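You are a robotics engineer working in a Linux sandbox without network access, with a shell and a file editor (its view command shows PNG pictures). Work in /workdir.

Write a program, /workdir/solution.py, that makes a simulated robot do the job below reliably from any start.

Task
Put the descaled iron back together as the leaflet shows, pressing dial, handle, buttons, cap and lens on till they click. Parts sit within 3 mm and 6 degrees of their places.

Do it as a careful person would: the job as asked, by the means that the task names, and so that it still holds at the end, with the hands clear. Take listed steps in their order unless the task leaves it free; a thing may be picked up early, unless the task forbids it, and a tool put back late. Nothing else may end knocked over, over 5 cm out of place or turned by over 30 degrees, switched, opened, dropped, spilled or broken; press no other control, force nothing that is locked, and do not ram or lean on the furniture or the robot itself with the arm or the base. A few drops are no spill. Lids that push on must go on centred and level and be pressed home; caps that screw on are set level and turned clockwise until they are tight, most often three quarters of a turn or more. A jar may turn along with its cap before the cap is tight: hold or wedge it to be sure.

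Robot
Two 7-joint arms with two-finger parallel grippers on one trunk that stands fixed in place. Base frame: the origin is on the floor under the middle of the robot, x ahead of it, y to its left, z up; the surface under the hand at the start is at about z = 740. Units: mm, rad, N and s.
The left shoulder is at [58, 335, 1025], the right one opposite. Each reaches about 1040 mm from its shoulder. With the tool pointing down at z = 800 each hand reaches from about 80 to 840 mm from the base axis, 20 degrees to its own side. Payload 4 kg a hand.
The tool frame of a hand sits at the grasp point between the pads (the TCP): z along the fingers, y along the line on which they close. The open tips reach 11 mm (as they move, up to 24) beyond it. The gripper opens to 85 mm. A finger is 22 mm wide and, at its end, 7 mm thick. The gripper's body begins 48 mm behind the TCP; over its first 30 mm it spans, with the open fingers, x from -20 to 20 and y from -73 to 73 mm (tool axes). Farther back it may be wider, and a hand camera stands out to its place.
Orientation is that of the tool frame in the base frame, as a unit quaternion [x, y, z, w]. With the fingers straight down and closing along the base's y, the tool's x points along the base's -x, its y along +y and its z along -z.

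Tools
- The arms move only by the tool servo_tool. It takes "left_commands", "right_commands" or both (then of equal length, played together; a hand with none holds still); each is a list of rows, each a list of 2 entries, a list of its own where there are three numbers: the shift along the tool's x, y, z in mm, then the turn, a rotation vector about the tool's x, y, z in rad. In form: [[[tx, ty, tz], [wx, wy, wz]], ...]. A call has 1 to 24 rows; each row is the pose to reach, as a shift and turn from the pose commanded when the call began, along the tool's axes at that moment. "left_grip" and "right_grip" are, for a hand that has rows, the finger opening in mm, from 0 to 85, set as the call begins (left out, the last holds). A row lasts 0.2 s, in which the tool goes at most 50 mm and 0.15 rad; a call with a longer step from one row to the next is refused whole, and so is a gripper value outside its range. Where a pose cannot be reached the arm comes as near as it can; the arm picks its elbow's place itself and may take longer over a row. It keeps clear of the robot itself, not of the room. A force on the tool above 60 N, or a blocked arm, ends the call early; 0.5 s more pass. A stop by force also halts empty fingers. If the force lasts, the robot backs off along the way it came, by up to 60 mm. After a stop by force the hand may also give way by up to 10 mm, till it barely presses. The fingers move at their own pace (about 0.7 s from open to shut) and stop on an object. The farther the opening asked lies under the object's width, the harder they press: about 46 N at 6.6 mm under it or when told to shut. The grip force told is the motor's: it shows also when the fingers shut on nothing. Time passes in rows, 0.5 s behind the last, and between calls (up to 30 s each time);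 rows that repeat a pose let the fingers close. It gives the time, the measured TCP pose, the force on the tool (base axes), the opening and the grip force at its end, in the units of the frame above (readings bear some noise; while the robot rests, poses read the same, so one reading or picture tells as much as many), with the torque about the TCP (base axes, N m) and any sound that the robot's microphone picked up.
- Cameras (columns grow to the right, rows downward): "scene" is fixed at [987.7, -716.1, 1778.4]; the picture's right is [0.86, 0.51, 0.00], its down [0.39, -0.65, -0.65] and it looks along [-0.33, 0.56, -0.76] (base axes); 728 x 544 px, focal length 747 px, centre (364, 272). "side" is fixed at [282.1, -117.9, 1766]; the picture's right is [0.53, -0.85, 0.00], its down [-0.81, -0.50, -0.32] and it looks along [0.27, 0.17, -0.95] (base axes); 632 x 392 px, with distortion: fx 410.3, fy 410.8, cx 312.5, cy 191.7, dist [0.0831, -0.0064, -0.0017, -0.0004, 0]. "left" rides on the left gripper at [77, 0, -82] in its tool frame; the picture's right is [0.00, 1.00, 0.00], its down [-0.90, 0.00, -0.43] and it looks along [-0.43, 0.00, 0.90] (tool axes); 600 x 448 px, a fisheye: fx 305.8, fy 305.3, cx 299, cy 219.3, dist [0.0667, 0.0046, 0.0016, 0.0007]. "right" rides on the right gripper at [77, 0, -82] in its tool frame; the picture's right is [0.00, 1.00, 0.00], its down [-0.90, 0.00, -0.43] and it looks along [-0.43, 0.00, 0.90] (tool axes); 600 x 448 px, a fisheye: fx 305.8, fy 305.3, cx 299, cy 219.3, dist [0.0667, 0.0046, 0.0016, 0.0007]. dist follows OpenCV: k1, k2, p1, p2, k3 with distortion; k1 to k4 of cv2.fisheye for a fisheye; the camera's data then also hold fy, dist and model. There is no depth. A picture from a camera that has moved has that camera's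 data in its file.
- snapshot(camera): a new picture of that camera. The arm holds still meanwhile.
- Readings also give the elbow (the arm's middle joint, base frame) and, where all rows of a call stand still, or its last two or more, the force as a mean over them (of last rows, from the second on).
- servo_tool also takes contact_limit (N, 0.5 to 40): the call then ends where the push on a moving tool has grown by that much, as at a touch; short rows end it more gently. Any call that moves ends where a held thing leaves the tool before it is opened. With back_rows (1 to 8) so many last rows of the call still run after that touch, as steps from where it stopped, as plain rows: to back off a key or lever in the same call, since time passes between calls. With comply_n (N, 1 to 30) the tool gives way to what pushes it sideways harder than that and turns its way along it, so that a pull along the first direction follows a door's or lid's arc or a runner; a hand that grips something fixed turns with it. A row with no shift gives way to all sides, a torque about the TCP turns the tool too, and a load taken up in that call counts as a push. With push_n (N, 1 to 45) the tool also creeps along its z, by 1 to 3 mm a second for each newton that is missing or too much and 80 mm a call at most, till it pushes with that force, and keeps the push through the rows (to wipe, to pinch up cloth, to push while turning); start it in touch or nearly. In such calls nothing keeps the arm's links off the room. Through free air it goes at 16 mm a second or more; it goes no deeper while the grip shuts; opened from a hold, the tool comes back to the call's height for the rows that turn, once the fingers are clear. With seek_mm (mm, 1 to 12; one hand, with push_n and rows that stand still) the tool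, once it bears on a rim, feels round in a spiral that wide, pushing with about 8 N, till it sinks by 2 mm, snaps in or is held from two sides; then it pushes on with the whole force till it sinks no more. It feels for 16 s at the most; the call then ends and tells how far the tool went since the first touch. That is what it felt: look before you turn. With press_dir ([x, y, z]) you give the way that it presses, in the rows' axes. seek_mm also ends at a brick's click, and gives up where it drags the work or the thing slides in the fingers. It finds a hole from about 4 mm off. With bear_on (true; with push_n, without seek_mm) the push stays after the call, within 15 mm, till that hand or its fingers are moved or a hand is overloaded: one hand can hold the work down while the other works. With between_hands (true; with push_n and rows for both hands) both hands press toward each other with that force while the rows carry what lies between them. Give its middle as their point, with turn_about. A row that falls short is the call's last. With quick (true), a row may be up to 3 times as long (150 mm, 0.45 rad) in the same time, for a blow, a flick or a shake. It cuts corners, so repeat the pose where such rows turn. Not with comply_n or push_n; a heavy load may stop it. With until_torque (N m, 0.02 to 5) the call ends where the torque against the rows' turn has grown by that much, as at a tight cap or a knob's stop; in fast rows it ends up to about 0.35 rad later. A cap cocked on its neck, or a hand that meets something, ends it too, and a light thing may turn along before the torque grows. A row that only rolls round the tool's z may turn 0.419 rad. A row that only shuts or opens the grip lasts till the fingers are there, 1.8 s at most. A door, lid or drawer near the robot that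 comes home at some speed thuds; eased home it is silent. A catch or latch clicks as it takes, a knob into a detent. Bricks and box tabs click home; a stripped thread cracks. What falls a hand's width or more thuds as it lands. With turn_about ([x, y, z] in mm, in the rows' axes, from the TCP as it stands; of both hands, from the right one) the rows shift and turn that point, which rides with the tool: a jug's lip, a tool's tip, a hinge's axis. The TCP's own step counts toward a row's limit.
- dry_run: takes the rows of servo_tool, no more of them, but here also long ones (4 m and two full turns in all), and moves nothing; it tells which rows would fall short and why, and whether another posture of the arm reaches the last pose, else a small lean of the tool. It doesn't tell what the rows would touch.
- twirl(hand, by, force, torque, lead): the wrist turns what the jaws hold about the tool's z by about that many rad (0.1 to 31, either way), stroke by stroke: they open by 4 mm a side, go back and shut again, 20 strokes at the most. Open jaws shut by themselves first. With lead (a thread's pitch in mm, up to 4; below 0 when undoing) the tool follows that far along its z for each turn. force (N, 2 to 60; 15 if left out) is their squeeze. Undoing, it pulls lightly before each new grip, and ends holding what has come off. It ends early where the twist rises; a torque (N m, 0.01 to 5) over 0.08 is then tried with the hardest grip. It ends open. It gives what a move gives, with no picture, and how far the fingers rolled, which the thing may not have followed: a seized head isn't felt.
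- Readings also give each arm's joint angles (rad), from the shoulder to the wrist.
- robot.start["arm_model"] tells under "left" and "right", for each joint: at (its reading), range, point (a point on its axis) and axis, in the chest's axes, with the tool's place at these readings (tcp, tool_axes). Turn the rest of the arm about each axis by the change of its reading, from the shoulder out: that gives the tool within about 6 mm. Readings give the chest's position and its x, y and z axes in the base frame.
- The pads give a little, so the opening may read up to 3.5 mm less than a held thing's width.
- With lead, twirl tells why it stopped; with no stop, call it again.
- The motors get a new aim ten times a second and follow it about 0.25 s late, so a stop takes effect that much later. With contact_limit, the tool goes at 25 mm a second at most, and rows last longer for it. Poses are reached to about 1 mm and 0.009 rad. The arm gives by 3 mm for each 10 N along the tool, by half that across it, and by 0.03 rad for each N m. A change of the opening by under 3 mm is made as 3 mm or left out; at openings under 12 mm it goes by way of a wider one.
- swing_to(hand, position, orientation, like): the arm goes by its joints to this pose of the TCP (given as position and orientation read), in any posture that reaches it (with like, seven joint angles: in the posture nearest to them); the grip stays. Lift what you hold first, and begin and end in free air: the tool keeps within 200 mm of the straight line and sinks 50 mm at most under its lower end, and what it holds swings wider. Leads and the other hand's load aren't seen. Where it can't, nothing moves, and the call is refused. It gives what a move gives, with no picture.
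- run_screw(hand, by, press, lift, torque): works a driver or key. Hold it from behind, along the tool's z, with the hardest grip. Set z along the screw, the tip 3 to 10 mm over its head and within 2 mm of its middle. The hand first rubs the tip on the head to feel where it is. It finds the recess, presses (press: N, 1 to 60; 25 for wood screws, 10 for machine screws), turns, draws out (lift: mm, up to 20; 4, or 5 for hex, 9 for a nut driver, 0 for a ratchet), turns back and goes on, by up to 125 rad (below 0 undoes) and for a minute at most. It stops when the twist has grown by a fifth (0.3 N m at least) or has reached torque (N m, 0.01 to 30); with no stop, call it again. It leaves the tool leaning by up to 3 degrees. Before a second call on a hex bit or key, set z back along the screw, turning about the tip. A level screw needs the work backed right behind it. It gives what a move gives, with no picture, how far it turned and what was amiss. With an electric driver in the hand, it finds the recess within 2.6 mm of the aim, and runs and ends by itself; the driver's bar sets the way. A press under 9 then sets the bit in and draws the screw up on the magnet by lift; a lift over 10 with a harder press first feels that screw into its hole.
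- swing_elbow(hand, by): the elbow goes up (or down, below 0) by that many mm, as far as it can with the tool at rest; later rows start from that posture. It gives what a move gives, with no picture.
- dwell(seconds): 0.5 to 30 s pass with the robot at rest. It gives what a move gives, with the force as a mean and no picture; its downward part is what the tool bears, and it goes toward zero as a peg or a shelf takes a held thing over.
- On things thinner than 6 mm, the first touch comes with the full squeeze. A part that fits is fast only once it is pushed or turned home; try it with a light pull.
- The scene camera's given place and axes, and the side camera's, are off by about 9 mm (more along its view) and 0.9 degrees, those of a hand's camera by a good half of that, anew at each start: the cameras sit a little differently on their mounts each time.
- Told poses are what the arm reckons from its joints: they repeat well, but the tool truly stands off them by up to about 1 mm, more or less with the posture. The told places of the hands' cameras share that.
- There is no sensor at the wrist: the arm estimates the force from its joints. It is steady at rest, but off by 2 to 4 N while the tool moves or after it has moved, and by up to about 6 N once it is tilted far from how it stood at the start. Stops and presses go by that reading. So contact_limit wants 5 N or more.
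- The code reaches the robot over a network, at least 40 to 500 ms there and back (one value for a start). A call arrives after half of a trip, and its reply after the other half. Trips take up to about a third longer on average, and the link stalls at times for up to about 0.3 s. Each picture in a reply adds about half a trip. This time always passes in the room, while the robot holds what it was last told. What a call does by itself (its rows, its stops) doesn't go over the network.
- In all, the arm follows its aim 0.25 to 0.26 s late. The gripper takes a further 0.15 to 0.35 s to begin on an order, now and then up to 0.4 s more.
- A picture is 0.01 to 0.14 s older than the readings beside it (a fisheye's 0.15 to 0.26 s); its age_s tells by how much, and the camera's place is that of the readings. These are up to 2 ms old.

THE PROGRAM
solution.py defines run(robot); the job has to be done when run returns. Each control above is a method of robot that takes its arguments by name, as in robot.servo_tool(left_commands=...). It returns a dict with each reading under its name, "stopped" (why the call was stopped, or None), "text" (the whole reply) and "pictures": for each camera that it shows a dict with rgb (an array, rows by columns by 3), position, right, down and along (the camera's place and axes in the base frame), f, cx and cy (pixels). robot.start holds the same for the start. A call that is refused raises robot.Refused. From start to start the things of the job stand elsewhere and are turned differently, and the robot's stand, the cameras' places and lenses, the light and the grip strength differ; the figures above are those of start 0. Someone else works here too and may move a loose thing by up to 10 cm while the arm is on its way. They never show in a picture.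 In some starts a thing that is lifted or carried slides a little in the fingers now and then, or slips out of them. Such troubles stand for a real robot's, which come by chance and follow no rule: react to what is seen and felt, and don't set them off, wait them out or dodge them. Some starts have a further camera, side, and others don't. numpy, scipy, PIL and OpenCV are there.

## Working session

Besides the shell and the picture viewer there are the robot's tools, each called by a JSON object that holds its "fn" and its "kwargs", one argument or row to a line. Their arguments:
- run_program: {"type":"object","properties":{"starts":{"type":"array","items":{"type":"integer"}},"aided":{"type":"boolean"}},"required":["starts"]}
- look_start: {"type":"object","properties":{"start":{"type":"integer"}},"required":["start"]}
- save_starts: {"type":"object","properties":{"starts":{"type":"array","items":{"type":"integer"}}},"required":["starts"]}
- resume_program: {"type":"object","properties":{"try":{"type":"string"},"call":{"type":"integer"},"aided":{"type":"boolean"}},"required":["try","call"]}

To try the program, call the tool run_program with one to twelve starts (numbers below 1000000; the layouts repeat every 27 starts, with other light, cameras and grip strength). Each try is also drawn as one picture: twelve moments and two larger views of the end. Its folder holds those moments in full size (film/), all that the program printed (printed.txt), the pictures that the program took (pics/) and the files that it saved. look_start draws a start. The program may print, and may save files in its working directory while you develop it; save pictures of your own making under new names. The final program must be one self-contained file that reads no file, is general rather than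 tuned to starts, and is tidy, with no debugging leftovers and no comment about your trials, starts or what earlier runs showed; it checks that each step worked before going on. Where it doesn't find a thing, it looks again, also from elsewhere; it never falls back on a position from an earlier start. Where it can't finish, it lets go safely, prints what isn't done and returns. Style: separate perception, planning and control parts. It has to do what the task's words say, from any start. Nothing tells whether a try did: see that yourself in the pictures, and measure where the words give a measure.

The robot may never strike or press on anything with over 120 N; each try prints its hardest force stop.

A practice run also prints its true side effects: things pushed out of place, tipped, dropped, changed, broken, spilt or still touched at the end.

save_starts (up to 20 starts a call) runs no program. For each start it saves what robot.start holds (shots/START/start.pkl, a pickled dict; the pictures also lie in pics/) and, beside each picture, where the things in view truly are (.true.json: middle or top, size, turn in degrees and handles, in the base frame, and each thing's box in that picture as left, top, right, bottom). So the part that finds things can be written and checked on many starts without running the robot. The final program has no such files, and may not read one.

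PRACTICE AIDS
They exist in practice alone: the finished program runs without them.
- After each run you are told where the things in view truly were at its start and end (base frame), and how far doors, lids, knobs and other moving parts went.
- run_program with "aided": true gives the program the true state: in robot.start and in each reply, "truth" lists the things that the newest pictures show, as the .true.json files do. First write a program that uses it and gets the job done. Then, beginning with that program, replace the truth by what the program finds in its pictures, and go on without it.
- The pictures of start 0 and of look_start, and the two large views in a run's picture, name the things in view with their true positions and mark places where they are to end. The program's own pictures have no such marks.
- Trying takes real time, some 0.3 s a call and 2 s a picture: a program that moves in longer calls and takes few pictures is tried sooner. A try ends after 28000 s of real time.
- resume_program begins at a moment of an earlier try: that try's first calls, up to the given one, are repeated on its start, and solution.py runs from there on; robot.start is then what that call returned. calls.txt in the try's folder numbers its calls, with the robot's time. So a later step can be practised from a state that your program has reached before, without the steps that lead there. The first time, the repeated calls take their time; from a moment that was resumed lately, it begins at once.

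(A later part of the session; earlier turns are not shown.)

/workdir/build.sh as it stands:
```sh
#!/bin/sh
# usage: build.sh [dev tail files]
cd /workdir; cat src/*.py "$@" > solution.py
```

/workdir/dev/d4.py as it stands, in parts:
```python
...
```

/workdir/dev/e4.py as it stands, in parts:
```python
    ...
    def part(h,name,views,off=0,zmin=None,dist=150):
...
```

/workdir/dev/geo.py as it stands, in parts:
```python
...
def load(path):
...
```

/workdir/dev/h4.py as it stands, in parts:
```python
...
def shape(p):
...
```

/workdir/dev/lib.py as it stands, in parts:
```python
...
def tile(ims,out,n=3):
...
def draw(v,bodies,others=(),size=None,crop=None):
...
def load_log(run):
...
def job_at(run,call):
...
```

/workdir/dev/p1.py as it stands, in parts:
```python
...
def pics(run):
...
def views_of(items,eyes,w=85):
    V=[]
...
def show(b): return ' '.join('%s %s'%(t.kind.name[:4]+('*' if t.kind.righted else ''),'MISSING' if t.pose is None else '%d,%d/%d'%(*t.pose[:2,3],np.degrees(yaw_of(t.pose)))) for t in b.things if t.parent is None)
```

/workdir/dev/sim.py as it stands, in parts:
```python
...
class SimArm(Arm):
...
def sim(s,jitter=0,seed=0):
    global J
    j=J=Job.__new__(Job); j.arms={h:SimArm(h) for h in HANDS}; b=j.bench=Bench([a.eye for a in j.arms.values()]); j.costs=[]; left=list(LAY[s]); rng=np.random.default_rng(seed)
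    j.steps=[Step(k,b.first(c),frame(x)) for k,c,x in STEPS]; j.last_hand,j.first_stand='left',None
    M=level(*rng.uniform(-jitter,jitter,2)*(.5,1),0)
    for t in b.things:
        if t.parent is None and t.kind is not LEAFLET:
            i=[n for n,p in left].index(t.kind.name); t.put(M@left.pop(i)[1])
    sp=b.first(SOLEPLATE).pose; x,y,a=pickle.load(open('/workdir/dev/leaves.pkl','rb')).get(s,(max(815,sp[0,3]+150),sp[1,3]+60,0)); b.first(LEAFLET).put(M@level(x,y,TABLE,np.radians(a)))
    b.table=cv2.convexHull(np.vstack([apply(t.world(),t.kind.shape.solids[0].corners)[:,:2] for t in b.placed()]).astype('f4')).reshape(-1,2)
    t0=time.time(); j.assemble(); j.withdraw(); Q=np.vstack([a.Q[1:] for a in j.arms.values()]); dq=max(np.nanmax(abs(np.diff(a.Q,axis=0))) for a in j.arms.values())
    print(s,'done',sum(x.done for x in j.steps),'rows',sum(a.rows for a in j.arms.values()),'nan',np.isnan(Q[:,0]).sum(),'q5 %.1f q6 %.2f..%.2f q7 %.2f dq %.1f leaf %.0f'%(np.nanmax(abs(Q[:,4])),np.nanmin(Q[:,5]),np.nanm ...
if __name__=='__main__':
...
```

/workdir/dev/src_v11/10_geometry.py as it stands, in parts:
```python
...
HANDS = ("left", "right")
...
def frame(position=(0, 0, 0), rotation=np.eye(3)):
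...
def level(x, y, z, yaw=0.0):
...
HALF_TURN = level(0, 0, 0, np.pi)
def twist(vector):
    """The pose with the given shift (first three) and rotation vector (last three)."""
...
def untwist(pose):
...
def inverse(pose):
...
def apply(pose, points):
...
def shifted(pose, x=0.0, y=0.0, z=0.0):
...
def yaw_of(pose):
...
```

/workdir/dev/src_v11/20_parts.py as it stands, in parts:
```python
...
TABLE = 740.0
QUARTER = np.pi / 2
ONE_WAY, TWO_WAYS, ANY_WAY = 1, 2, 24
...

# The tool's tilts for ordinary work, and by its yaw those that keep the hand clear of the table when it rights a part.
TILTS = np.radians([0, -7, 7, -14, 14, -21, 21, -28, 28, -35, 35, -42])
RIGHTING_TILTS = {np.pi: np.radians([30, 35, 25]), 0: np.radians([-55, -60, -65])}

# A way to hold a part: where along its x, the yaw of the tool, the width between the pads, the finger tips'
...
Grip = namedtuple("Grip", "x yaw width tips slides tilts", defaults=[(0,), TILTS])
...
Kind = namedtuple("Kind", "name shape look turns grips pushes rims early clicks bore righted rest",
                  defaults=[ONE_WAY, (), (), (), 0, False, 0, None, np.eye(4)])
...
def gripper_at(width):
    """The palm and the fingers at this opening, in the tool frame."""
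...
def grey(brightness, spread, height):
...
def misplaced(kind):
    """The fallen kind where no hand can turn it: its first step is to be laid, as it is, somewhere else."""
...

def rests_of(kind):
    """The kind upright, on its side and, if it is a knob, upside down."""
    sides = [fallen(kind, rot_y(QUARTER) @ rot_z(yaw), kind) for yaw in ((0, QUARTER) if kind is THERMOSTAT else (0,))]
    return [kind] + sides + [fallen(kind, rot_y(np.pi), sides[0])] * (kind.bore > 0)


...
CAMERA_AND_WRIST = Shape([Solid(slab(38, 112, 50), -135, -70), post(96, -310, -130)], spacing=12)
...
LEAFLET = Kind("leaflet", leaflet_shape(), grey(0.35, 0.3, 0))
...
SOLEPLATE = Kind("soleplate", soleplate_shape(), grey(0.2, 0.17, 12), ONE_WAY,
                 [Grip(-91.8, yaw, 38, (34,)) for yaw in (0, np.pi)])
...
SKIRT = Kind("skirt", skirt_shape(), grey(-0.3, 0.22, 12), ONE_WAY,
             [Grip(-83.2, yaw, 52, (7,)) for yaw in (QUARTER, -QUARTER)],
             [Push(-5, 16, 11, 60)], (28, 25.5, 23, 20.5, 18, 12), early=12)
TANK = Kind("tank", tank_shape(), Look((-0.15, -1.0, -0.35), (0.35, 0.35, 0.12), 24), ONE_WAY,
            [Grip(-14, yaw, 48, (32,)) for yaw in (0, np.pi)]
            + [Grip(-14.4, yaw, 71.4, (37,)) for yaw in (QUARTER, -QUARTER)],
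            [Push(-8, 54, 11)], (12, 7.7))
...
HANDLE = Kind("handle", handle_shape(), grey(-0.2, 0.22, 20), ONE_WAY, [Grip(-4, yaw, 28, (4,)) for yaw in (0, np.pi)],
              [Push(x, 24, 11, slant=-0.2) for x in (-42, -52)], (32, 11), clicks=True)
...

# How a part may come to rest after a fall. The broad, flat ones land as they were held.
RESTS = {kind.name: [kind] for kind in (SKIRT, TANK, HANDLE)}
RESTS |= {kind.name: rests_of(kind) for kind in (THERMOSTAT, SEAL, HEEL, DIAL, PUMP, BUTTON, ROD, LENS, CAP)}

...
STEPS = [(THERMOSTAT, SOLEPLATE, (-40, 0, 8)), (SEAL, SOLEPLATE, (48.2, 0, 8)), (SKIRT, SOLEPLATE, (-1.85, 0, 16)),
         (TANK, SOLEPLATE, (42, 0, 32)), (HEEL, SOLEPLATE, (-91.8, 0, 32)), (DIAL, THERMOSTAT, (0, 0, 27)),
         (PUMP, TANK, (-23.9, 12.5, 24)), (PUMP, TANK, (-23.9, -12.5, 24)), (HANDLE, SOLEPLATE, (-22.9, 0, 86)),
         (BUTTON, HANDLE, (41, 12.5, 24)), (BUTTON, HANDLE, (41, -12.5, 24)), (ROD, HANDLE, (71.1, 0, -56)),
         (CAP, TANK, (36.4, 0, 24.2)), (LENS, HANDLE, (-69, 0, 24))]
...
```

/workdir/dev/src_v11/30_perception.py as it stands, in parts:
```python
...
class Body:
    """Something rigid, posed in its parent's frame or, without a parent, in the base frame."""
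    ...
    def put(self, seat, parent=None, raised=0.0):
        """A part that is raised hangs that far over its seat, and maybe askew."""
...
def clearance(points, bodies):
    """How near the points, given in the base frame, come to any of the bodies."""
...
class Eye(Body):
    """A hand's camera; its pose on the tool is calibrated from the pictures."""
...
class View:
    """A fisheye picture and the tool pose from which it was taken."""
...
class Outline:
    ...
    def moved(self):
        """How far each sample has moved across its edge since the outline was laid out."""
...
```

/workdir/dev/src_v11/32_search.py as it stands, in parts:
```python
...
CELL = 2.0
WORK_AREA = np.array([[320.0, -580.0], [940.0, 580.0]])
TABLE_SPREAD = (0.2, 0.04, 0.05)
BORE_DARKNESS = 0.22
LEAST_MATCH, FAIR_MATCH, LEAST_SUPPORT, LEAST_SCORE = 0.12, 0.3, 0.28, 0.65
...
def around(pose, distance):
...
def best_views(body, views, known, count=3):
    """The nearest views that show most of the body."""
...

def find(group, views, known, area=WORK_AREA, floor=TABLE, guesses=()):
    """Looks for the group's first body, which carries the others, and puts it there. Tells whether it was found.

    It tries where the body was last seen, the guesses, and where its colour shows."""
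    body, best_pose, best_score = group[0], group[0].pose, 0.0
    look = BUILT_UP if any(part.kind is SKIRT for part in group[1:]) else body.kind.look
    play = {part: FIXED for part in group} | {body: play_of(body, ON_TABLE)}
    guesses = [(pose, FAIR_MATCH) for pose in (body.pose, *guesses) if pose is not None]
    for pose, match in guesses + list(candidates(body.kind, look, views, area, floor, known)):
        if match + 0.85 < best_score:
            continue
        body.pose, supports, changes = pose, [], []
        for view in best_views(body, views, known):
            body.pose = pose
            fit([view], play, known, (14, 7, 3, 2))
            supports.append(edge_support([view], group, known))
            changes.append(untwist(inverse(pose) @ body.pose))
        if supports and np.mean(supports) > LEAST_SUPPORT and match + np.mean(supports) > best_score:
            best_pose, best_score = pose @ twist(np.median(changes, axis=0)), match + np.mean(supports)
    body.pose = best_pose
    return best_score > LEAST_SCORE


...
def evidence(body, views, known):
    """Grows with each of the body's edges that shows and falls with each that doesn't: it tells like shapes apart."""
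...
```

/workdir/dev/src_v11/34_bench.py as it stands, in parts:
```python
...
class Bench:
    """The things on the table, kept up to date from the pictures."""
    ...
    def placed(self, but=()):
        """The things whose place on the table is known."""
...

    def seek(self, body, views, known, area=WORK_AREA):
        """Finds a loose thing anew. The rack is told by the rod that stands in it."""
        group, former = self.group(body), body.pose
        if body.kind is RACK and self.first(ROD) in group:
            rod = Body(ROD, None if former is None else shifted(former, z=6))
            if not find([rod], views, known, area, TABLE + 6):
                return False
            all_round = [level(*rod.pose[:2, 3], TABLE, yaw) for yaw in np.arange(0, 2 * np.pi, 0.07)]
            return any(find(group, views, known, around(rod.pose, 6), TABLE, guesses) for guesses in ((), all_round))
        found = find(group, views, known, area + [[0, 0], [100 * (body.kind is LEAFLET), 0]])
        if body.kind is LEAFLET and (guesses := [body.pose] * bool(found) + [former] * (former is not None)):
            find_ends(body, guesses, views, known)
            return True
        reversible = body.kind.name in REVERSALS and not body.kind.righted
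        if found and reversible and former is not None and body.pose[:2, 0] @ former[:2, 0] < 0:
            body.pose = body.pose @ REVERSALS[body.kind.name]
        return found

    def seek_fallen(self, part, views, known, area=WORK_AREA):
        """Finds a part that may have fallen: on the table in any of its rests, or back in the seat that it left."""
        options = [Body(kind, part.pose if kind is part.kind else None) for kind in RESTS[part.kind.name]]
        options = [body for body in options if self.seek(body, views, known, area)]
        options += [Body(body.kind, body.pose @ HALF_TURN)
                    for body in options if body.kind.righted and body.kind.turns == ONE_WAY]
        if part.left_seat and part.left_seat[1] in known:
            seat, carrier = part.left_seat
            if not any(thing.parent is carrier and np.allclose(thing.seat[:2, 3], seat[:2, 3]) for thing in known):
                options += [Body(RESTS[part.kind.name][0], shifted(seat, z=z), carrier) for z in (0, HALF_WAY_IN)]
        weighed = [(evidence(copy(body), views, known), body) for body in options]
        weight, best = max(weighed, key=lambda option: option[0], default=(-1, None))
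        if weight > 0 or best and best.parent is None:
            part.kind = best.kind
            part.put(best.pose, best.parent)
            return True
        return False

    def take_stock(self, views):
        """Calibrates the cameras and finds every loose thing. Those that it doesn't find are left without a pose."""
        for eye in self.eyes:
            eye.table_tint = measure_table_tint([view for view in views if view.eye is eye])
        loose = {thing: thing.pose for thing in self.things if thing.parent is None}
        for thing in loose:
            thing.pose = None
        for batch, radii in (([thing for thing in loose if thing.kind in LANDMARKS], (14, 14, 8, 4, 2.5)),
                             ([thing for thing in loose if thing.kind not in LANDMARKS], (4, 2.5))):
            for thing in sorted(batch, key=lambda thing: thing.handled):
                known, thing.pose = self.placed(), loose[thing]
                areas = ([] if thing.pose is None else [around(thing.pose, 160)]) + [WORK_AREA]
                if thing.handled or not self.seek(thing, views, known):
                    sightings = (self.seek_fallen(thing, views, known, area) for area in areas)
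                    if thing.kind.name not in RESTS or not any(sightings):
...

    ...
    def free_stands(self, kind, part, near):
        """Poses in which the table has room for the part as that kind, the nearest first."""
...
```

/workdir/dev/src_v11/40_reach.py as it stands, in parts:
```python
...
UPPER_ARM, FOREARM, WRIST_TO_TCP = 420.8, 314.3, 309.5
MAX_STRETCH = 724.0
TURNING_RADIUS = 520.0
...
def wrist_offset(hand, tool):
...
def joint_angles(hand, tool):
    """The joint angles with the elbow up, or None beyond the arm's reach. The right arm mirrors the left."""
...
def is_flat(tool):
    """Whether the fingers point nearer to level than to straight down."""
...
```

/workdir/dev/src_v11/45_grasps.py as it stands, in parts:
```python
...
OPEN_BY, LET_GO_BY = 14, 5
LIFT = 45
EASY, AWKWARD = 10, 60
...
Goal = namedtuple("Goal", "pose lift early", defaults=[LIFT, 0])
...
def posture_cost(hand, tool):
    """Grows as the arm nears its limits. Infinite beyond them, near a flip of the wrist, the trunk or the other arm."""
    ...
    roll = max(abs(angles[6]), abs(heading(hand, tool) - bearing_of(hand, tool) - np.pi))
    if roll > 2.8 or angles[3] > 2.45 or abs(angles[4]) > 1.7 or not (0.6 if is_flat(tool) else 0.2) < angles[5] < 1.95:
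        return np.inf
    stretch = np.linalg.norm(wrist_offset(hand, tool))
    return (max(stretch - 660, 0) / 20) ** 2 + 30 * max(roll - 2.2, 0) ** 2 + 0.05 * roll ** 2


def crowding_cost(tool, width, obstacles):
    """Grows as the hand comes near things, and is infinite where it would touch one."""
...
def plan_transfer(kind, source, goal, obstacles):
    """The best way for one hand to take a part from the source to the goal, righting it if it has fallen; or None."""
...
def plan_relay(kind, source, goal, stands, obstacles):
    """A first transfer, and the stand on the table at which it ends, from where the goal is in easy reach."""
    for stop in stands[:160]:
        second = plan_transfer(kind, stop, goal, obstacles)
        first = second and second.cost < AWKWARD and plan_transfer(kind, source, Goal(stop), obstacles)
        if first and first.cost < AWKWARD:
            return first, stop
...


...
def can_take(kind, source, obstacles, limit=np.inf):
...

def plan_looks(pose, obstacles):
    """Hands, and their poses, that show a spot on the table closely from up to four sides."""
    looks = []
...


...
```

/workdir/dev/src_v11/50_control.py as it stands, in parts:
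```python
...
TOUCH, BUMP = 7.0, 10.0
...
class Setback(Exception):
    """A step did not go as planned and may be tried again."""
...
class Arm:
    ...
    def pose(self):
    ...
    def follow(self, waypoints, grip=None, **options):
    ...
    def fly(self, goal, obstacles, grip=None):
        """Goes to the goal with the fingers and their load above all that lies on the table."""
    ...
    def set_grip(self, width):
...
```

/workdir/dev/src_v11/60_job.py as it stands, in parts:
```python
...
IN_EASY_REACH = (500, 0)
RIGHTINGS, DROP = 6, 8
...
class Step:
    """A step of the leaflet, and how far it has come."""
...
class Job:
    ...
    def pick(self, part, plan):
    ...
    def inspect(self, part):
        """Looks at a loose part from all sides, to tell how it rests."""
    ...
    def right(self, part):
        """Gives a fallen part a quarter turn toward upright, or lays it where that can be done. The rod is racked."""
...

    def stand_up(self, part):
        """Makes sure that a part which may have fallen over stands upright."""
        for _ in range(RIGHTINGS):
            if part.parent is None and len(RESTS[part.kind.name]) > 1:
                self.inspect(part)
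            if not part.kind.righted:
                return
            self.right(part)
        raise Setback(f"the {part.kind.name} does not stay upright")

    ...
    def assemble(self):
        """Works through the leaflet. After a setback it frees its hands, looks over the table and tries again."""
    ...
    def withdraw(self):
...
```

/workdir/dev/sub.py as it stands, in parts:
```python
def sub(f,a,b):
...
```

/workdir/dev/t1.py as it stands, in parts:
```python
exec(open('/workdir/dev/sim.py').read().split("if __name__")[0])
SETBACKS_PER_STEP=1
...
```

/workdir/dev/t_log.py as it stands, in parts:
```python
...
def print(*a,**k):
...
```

View /workdir/v/a.png

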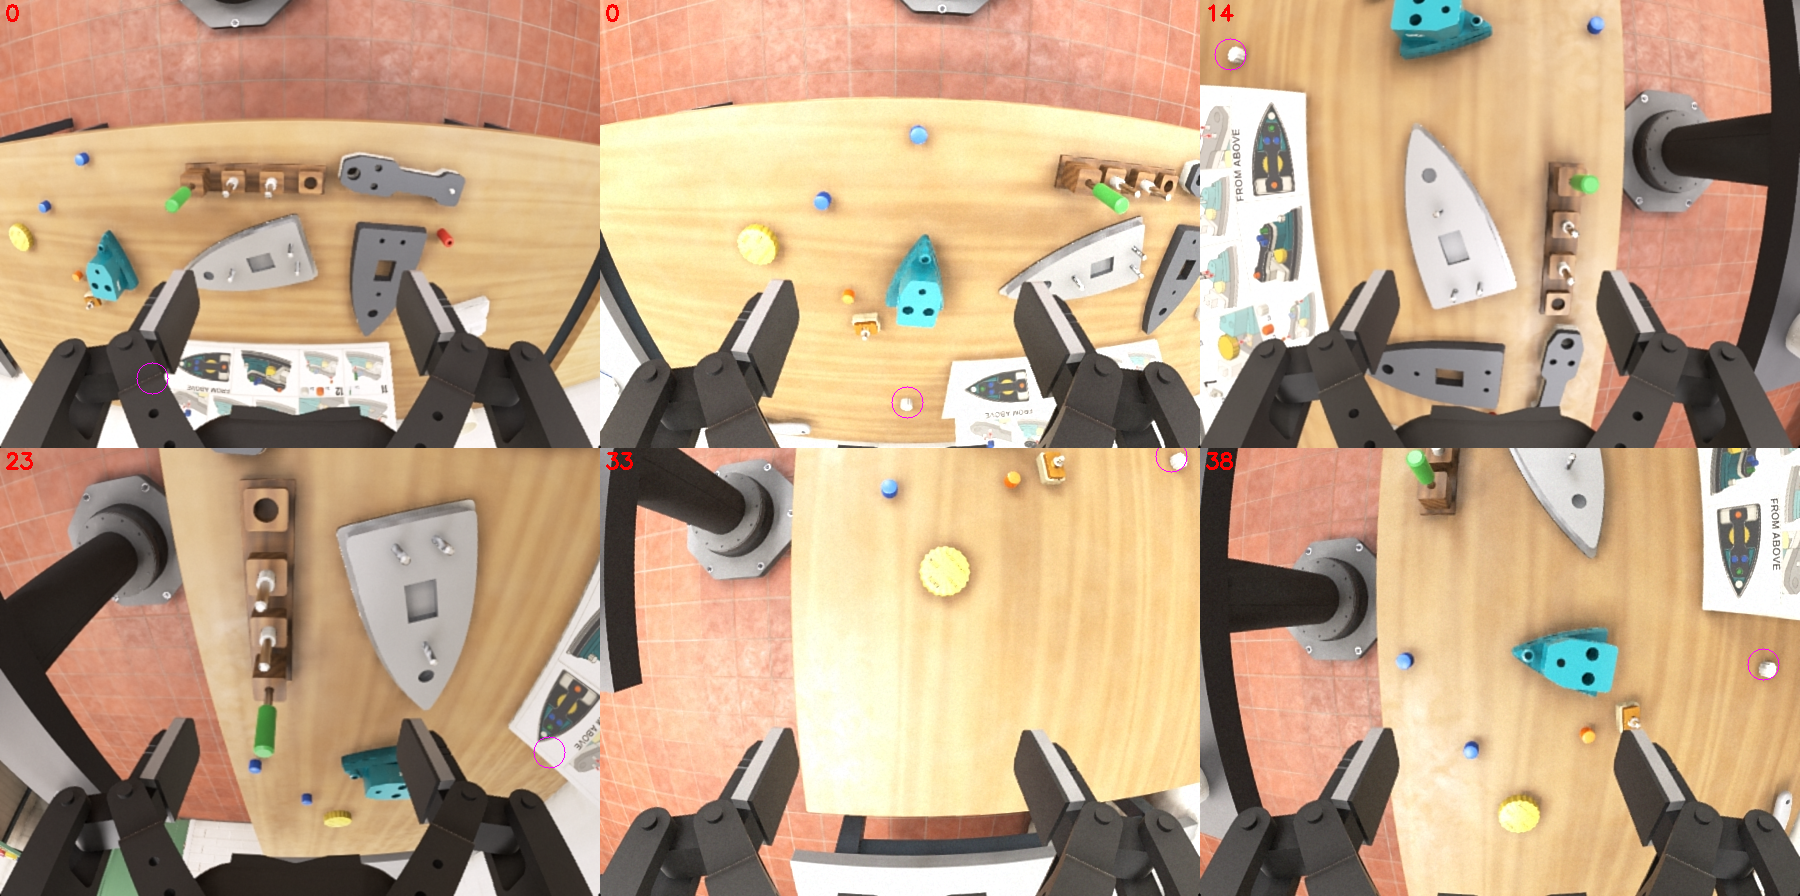

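```bash
cd /workdir; python3 - <<'E'
exec(open('dev/sub.py').read())
# wider search
sub('32_search.py','''WORK_AREA = np.array([[320.0, -580.0], [940.0, 580.0]])
''','''WORK_AREA = np.array([[320.0, -580.0], [940.0, 580.0]])
SEARCH_AREA = np.array([[230.0, -640.0], [1040.0, 640.0]])
''')
sub('32_search.py','def find(group, views, known, area=WORK_AREA,','def find(group, views, known, area=SEARCH_AREA,')
sub('34_bench.py','def seek(self, body, views, known, area=WORK_AREA)','def seek(self, body, views, known, area=SEARCH_AREA)')
sub('34_bench.py','def seek_fallen(self, part, views, known, area=WORK_AREA)','def seek_fallen(self, part, views, known, area)')
sub('34_bench.py','area + [[0, 0], [100 * (body.kind is LEAFLET), 0]])','WORK_AREA + [[0, 0], [100, 0]] if body.kind is LEAFLET else area)')
sub('34_bench.py','[around(thing.pose, 160)]) + [WORK_AREA]','[around(thing.pose, 160)]) + [SEARCH_AREA]')
# far reach
sub('20_parts.py','''TILTS = np.radians([0, -7, 7, -14, 14, -21, 21, -28, 28, -35, 35, -42])
''','''TILTS = np.radians([0, -7, 7, -14, 14, -21, 21, -28, 28, -35, 35, -42])
FAR_TILTS = np.radians([-48, -53, -57])
''')
sub('20_parts.py','''# The tool's tilts for ordinary work, and by its yaw those that keep the hand clear of the table when it rights a part.
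''','''# The tool's tilts for ordinary work, for things at the limit of its reach, and by its yaw those that keep the hand
# clear of the table when it rights a part.
''')
sub('20_parts.py','''def rests_of(kind):
''','''def afar(kind):
    """The kind with the steep grips that reach farthest."""
    return kind._replace(grips=[grip._replace(tilts=FAR_TILTS) for grip in kind.grips])


def handle_on_edge(side):
    """The handle lying on one of its long edges, with its foot toward that side of its y."""
    rest = twist((0, 12 * side, 24, QUARTER * side, 0, 0))
    grips = [Grip(-4, yaw, 24, (22,)) for yaw in (0, np.pi)]
    return Kind(HANDLE.name, HANDLE.shape.moved(rest), grey(0, 0.35, 34), ONE_WAY, grips, righted=HANDLE, rest=rest)


def rests_of(kind):
''')
sub('20_parts.py','''# How a part may come to rest after a fall. The broad, flat ones land as they were held.
RESTS = {kind.name: [kind] for kind in (SKIRT, TANK, HANDLE)}
''','''# How a part may come to rest after a fall. The broad, flat ones land as they were held.
RESTS = {SKIRT.name: [SKIRT], TANK.name: [TANK], HANDLE.name: [HANDLE, handle_on_edge(1), handle_on_edge(-1)]}
''')
sub('40_reach.py','MAX_STRETCH = 724.0','MAX_STRETCH, FAR_STRETCH = 724.0, 700.0')
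sub('45_grasps.py','''    if roll > 2.8 or angles[3] > 2.45 or abs(angles[4]) > 1.7 or not (0.6 if is_flat(tool) else 0.2) < angles[5] < 1.95:
        return np.inf
    stretch = np.linalg.norm(wrist_offset(hand, tool))
''','''    stretch = np.linalg.norm(wrist_offset(hand, tool))
    least_bend = 0.6 if is_flat(tool) and stretch < FAR_STRETCH else 0.2
    if roll > 2.8 or angles[3] > 2.45 or abs(angles[4]) > 1.7 or not least_bend < angles[5] < 1.95:
        return np.inf
''')
sub('45_grasps.py','''    for stop in stands[:160]:
        second = plan_transfer(kind, stop, goal, obstacles)
        first = second and second.cost < AWKWARD and plan_transfer(kind, source, Goal(stop), obstacles)
''','''    taken_as = kind if can_take(kind, source, obstacles) else afar(kind)
    for stop in stands[:160]:
        second = plan_transfer(kind, stop, goal, obstacles)
        first = second and second.cost < AWKWARD and plan_transfer(taken_as, source, Goal(stop), obstacles)
''')
sub('45_grasps.py','''def plan_looks(pose, obstacles):
''','''def plan_tipping(kind, source, stands, obstacles):
    """For the handle on its edge: a transfer to beside a stand, its poses as it is tipped toward it, and the stand."""
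    side = np.sign(kind.rest[1, 3])
    for stand in stands[:300 * can_take(kind, source, obstacles)]:
        way = [stand @ twist((0, -24 * side, 0, -side * angle, 0, 0)) @ frame((0, -12 * side, 0))
               for angle in np.linspace(0, 0.72, 7)]
        free = clearance(apply(way[0], kind.shape.points[::4]), obstacles) > 10
        if plan := free and plan_transfer(misplaced(kind), source, Goal(way[0]), obstacles):
            tools = [pose @ plan.grasp for pose in way] + [way[-1] @ plan.grasp @ frame((0, 0, -LIFT))]
            if all(posture_cost(plan.hand, tool) + crowding_cost(tool, 40, obstacles) < EASY for tool in tools):
                return plan, way, stand
    return None, None, None


def plan_looks(pose, obstacles):
''')
sub('60_job.py','''    def stand_up(self, part):
        """Makes sure that a part which may have fallen over stands upright."""
        for _ in range(RIGHTINGS):
            if part.parent is None and len(RESTS[part.kind.name]) > 1:
                self.inspect(part)
            if not part.kind.righted:
                return
            self.right(part)
''','''    def tip_over(self, part):
        """Carries the handle, lying on its edge, to a free spot and leans it over till it falls on its foot."""
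        stands = self.bench.free_stands(HANDLE, part, IN_EASY_REACH)
        plan, way, stand = plan_tipping(part.kind, part.pose, stands, self.bench.placed([part]))
        if plan is None:
            raise Setback("no hand can right the handle")
        part.kind = misplaced(part.kind)
        arm = self.pick(part, plan)
        arm.fly(shifted(way[0] @ arm.grasp, z=25), self.tall_things)
        arm.follow([shifted(pose @ arm.grasp, z=3) for pose in way], contact_limit=BUMP)
        arm.load, part.kind = None, HANDLE
        part.put(stand)
        arm.set_grip(arm.width + OPEN_BY)
        arm.follow([arm.aim @ frame((0, 0, -LIFT))])
        self.inspect(part)

    def stand_up(self, part):
        """Makes sure that a part which may have fallen over stands upright."""
        for _ in range(RIGHTINGS):
            if part.parent is None and part.kind.name not in (SKIRT.name, TANK.name, HANDLE.name):
                self.inspect(part)
            if not part.kind.righted:
                return
            self.tip_over(part) if part.kind.righted is HANDLE else self.right(part)
''')
E
awk 'length>120{print FILENAME":"FNR": "$0}' src/*.py
cat > dev/p2.py <<'E'
exec(open('/workdir/dev/p1.py').read())
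for s in sys.argv[1:]:
    t0=time.time(); run=glob.glob(f'/workdir/runs/03[35]_start{s}')[0].split('/')[-1]
    P=pics(run); eyes={h:Eye() for h in HANDS}; V=views_of(P[:12],eyes); b=Bench(list(eyes.values())); b.take_stock(V); print(s,'%ds'%(time.time()-t0),show(b),flush=True)
    pickle.dump(([(t.kind.name,t.pose) for t in b.things if t.parent is None],{h:(e.pose,e.table_tint) for h,e in eyes.items()},b.table),open(f'/workdir/dev/x/stock{s}.pkl','wb'))
E
export OMP_NUM_THREADS=1 OPENBLAS_NUM_THREADS=1; (python3 dev/p2.py 22 20 > /tmp/o1 2>&1 & python3 dev/p2.py 23 25 > /tmp/o2 2>&1; wait); cat /tmp/o1 /tmp/o2
```

```text
22 52s dial 644,-313/0 skir 726,339/-4 sole 684,115/-72 hand 543,350/-98 leaf 883,171/0 tank 681,-104/173 heel 793,516/-164 rack 543,74/-91 seal 630,429/0 butt 583,-219/0 butt 507,-111/0 ther 773,-176/99 lens 723,-199/0 cap 992,-114/0
20 53s dial 568,-95/0 skir 524,329/2 sole 458,100/-85 hand 349,445/81 leaf 684,67/-4 tank 428,-107/-103 heel 597,481/-167 rack 343,51/-90 seal 296,65/0 butt 566,206/0 butt 583,-187/0 ther 327,-42/20 lens 437,-201/0 cap 676,-176/0
23 58s dial 569,-394/0 skir 702,196/14 sole 764,-23/-99 hand 532,303/94 leaf 881,-83/1 tank 771,-227/106 heel 741,397/170 rack 563,-129/-85 seal 643,76/0 butt 624,-230/0 butt 609,-188/0 ther 662,-294/27 lens 580,-304/0 cap 740,-320/0
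25 62s dial 621,-252/0 skir 640,483/101 sole 498,165/-87 hand 342,452/112 leaf 737,107/-6 tank 535,-124/126 heel 475,481/14 rack 369,13/-72 seal 382,313/0 butt 459,-32/0 butt 452,365/0 ther 352,-242/76 lens 636,-36/0 cap 455,-230/0
```

```bash
cd /workdir; cat > dev/sim2.py <<'E'
__name__='x'
exec(open('/workdir/dev/sim.py').read())
Bench.in_sight=lambda *a:1
class FV:
    def foreseen(s,*a): return None
def make(s):
    global J
    j=J=Job.__new__(Job); j.arms={h:SimArm(h) for h in HANDS}; b=j.bench=Bench([a.eye for a in j.arms.values()]); j.costs=[]
    for a in j.arms.values(): a.first_view=FV()
    j.steps=[Step(k,b.first(c),frame(x)) for k,c,x in STEPS]; j.last_hand,j.first_stand='left',None
    T,E,b.table=pickle.load(open(f'/workdir/dev/x/stock{s}.pkl','rb'))
    for t,(n,p) in zip([t for t in b.things if t.parent is None],T): t.put(p)
    return j
def report(s,j,t0):
    Q=np.vstack([a.Q[1:] for a in j.arms.values() if len(a.Q)>1]); dq=max(np.nanmax(abs(np.diff(a.Q,axis=0))) for a in j.arms.values() if len(a.Q)>1)
    print(s,'done',sum(x.done for x in j.steps),'nan',np.isnan(Q[:,0]).sum(),'q5 %.1f q6 %.2f..%.2f q7 %.2f dq %.1f leaf %.0f'%(np.nanmax(abs(Q[:,4])),np.nanmin(Q[:,5]),np.nanmax(Q[:,5]),np.nanmax(abs(Q[:,6])),dq,min(a.near for a in j.arms.values())),' '.join(j.costs),'%ds'%(time.time()-t0),flush=True)
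for s in sys.argv[1:]:
    t0=time.time(); j=make(s); j.assemble(); j.withdraw(); report(s,j,t0)
E
cat > /tmp/b.py <<'E'
exec(open('/workdir/dev/p1.py').read())
T,E,table=pickle.load(open('/workdir/dev/x/stock23.pkl','rb'))
eyes={h:Eye() for h in HANDS}
for h in HANDS: eyes[h].pose,eyes[h].table_tint=E[h]
b=Bench(list(eyes.values())); b.table=table
for t,(n,p) in zip([t for t in b.things if t.parent is None],T): t.put(p)
used=[]
for k,c,x in STEPS[:8]:
    t=next(t for t in b.things if t.kind is k and t not in used); used.append(t); t.put(frame(x),b.first(c))
b.first(SOLEPLATE).put(level(750,-22,TABLE,np.radians(-97)))
H=b.first(HANDLE); H.handled=True; H.put(level(660,40,TABLE))
P=[p for p in pics('035_start23') if p[0]>=560][:10]; print([p[0] for p in P]); V=views_of(P,eyes); t0=time.time(); b.take_stock(V); print(time.time()-t0,show(b), H.kind.rest[1,3])
pickle.dump((H.pose,H.kind.rest[1,3]),open('/tmp/h.pkl','wb'))
if H.pose is not None:
    for k in RESTS['handle']:
        for turn in (np.eye(4),HALF_TURN): print(k.rest[1,3],round(evidence(Body(k,H.pose@turn),V,b.placed([H])),1))
    tile([draw(v,[H],b.placed(),400,H) for v in best_views(H,V,b.placed([H]),4)],'/workdir/v/a.png',4)
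    t0=time.time(); plan,way,stand=plan_tipping(H.kind,H.pose,b.free_stands(HANDLE,H,IN_EASY_REACH),b.placed([H])); print(time.time()-t0,plan and plan[:3],None if stand is None else (stand[:3,3],np.degrees(yaw_of(stand))))
    if plan:
        for p in way: tool=p@plan.grasp; print(apply(p,H.kind.shape.corners)[:,2].min().round(1),apply(tool,np.vstack([gripper_at(38).corners,CAMERA_AND_WRIST.corners]))[:,2].min().round(1),joint_angles(plan.hand,tool))
        print(untwist(inverse(stand)@way[-1]@H.kind.rest))
E
export OMP_NUM_THREADS=1 OPENBLAS_NUM_THREADS=1; (timeout 400 python3 dev/sim2.py 20 22 > /tmp/o1 2>&1 & timeout 400 python3 /tmp/b.py > /tmp/o2 2>&1; wait); cat /tmp/o1 /tmp/o2
```

```text
20 done 14 nan 0 q5 0.6 q6 0.20..1.56 q7 2.71 dq 0.3 leaf 13 thL8 seL0 skL22 taL0 heL0 diR0 puR0 puL0 haL0 buL7 buR7 roR2 caR6 leL7 34s
22 done 14 nan 0 q5 0.8 q6 0.24..1.80 q7 2.71 dq 0.4 leaf 14 thR18 seL1 skL22 taL16 heL4 diR0 diL0 puL1 puL0 haL1 buL10 buL8 roL6 caR9 caR17 leR13 27s
[562, 565, 569, 574, 578, 583, 587, 590, 594, 598]
116.7439694404602 sole 750,-22/-96 hand* 639,17/-132 leaf 881,-83/1 rack 563,-130/-85 butt 624,-230/0 butt 609,-188/0 lens 580,-304/0 cap 741,-320/0 12.0
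0.0 -109.8
0.0 -132.2
12.0 291.6
12.0 20.9
-12.0 110.1
-12.0 90.6
0.6934826374053955 (np.float64(0.3199827861980882), 'left', 24) (array([620., 140., 740.]), np.float64(180.0))
740.0 763.2 [ 0.29  0.85 -0.    1.45  0.05  0.72 -0.33]
740.0 761.4 [ 0.37  0.88  0.    1.4   0.21  0.81 -0.5 ]
740.0 759.3 [ 0.43  0.92  0.    1.33  0.34  0.92 -0.63]
740.0 757.0 [ 0.5   0.97  0.    1.25  0.44  1.04 -0.72]
740.0 754.3 [ 0.55  1.03 -0.    1.15  0.52  1.16 -0.78]
740.0 751.5 [ 0.6   1.11 -0.    1.05  0.59  1.29 -0.82]
740.0 748.5 [ 0.64  1.19 -0.    0.93  0.65  1.43 -0.83]
[ 0.   -8.17 18.04  0.85 -0.   -0.  ]
```

View /workdir/v/a.png

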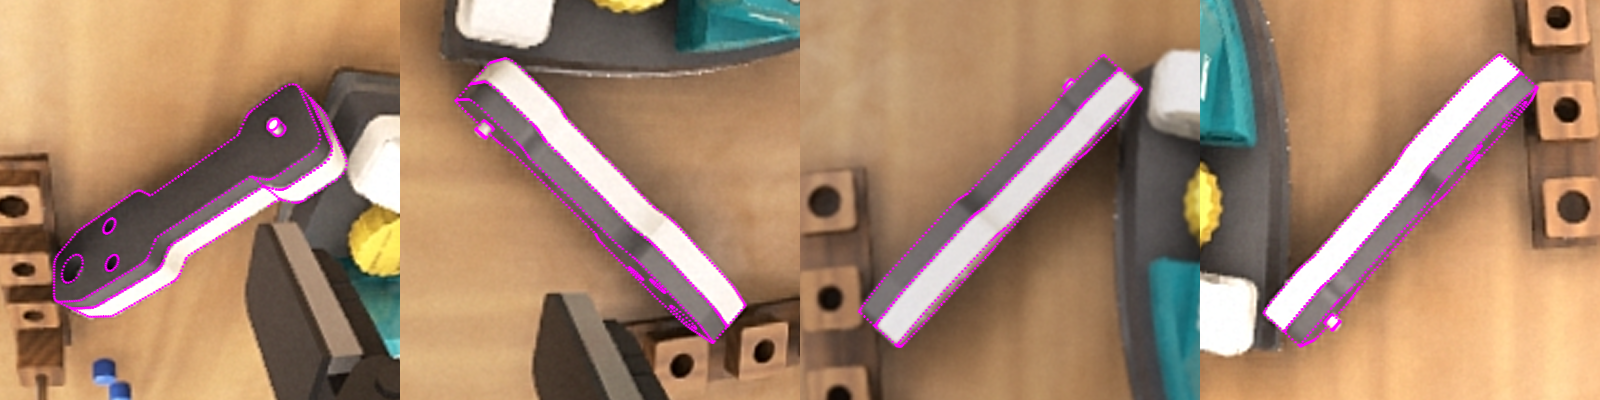

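```bash
cd /workdir; cat > /tmp/c.py <<'E'
exec(open('/workdir/dev/lib.py').read())
for run,a,call in (('033_start15',101,522),('033_start16',104,520)):
    L=load_log(run); j=job_at(run,call); b=j.bench; V=[View(j.arms[l['hand']].eye,l['picture'],l['width']) for l in L[a:a+10]]
    H=b.first(HANDLE); H.handled=True; t0=time.time(); known=b.placed([H]); ok=b.seek_fallen(H,V,known,around(H.pose,160)); print(run,ok,H.kind is HANDLE,H.pose[:2,3],np.degrees(yaw_of(H.pose)),'%ds'%(time.time()-t0),flush=True)
E
export OMP_NUM_THREADS=1 OPENBLAS_NUM_THREADS=1; (sh -c "python3 /tmp/c.py; python3 dev/d4.py 0 1 2 4 5 6" > /tmp/o1 2>&1 & python3 dev/d4.py 7 8 9 10 11 12 13 > /tmp/o2 2>&1; wait); cat /tmp/o1 /tmp/o2
```

```text
033_start15 True True [525.36  88.78] 97.1649624352259 16s
033_start16 True True [590.67 -98.35] 45.373109639010345 17s
0 60s dM 0.1 ['leaf ([842.0, 119.0], 1)', 'heel rest 1.1 mm 180 deg']
1 59s dM 1.0 ['leaf ([856.0, 179.0], -1)', 'heel rest 1.4 mm 179 deg']
2 44s dM 1.1 ['leaf ([850.0, 243.0], 13)', 'heel rest 1.1 mm 179 deg']
4 45s dM 1.0 ['soleplate 2.5 mm 0 deg', 'leaf ([776.0, 26.0], 6)', 'heel rest 1.3 mm 180 deg', 'cap 2.7 mm 0 deg']
5 53s dM 1.9 ['skirt 3.6 mm 0 deg', 'soleplate 2.6 mm 0 deg', 'handle 2.7 mm 0 deg', 'leaf ([822.0, -107.0], 11)', 'heel rest 3.4 mm 179 deg']
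6 58s dM 0.9 ['leaf ([927.0, -47.0], 13)', 'heel rest 0.7 mm 180 deg']
7 57s dM 1.1 ['leaf ([765.0, 242.0], -11)', 'tank 2.6 mm 0 deg', 'heel rest 0.9 mm 180 deg']
8 51s dM 2.7 ['leaf ([816.0, 19.0], -1)']
9 52s dM 2.3 ['leaf ([781.0, -27.0], 1)', 'heel rest 0.7 mm 180 deg']
10 61s dM 1.3 ['leaf ([851.0, 168.0], 0)', 'heel rest 0.7 mm 180 deg']
11 57s dM 1.1 ['leaf ([844.0, 64.0], -6)', 'tank 3.2 mm 0 deg', 'button 2.4 mm 0 deg', 'thermostat 3.4 mm 1 deg', 'lens 3.2 mm 0 deg']
12 48s dM 0.6 ['leaf ([813.0, 55.0], 6)']
13 48s dM 1.0 ['leaf ([746.0, 158.0], -4)', 'heel rest 1.3 mm 180 deg']
```

```bash
cd /workdir; cp -r src dev/src_v12; ./build.sh; cp solution.py dev/final_v12.py; python3 -c "import solution"; md5sum solution.py
```

```text
a3b9cf6e5aa78083efd851aae2728697  solution.py
```

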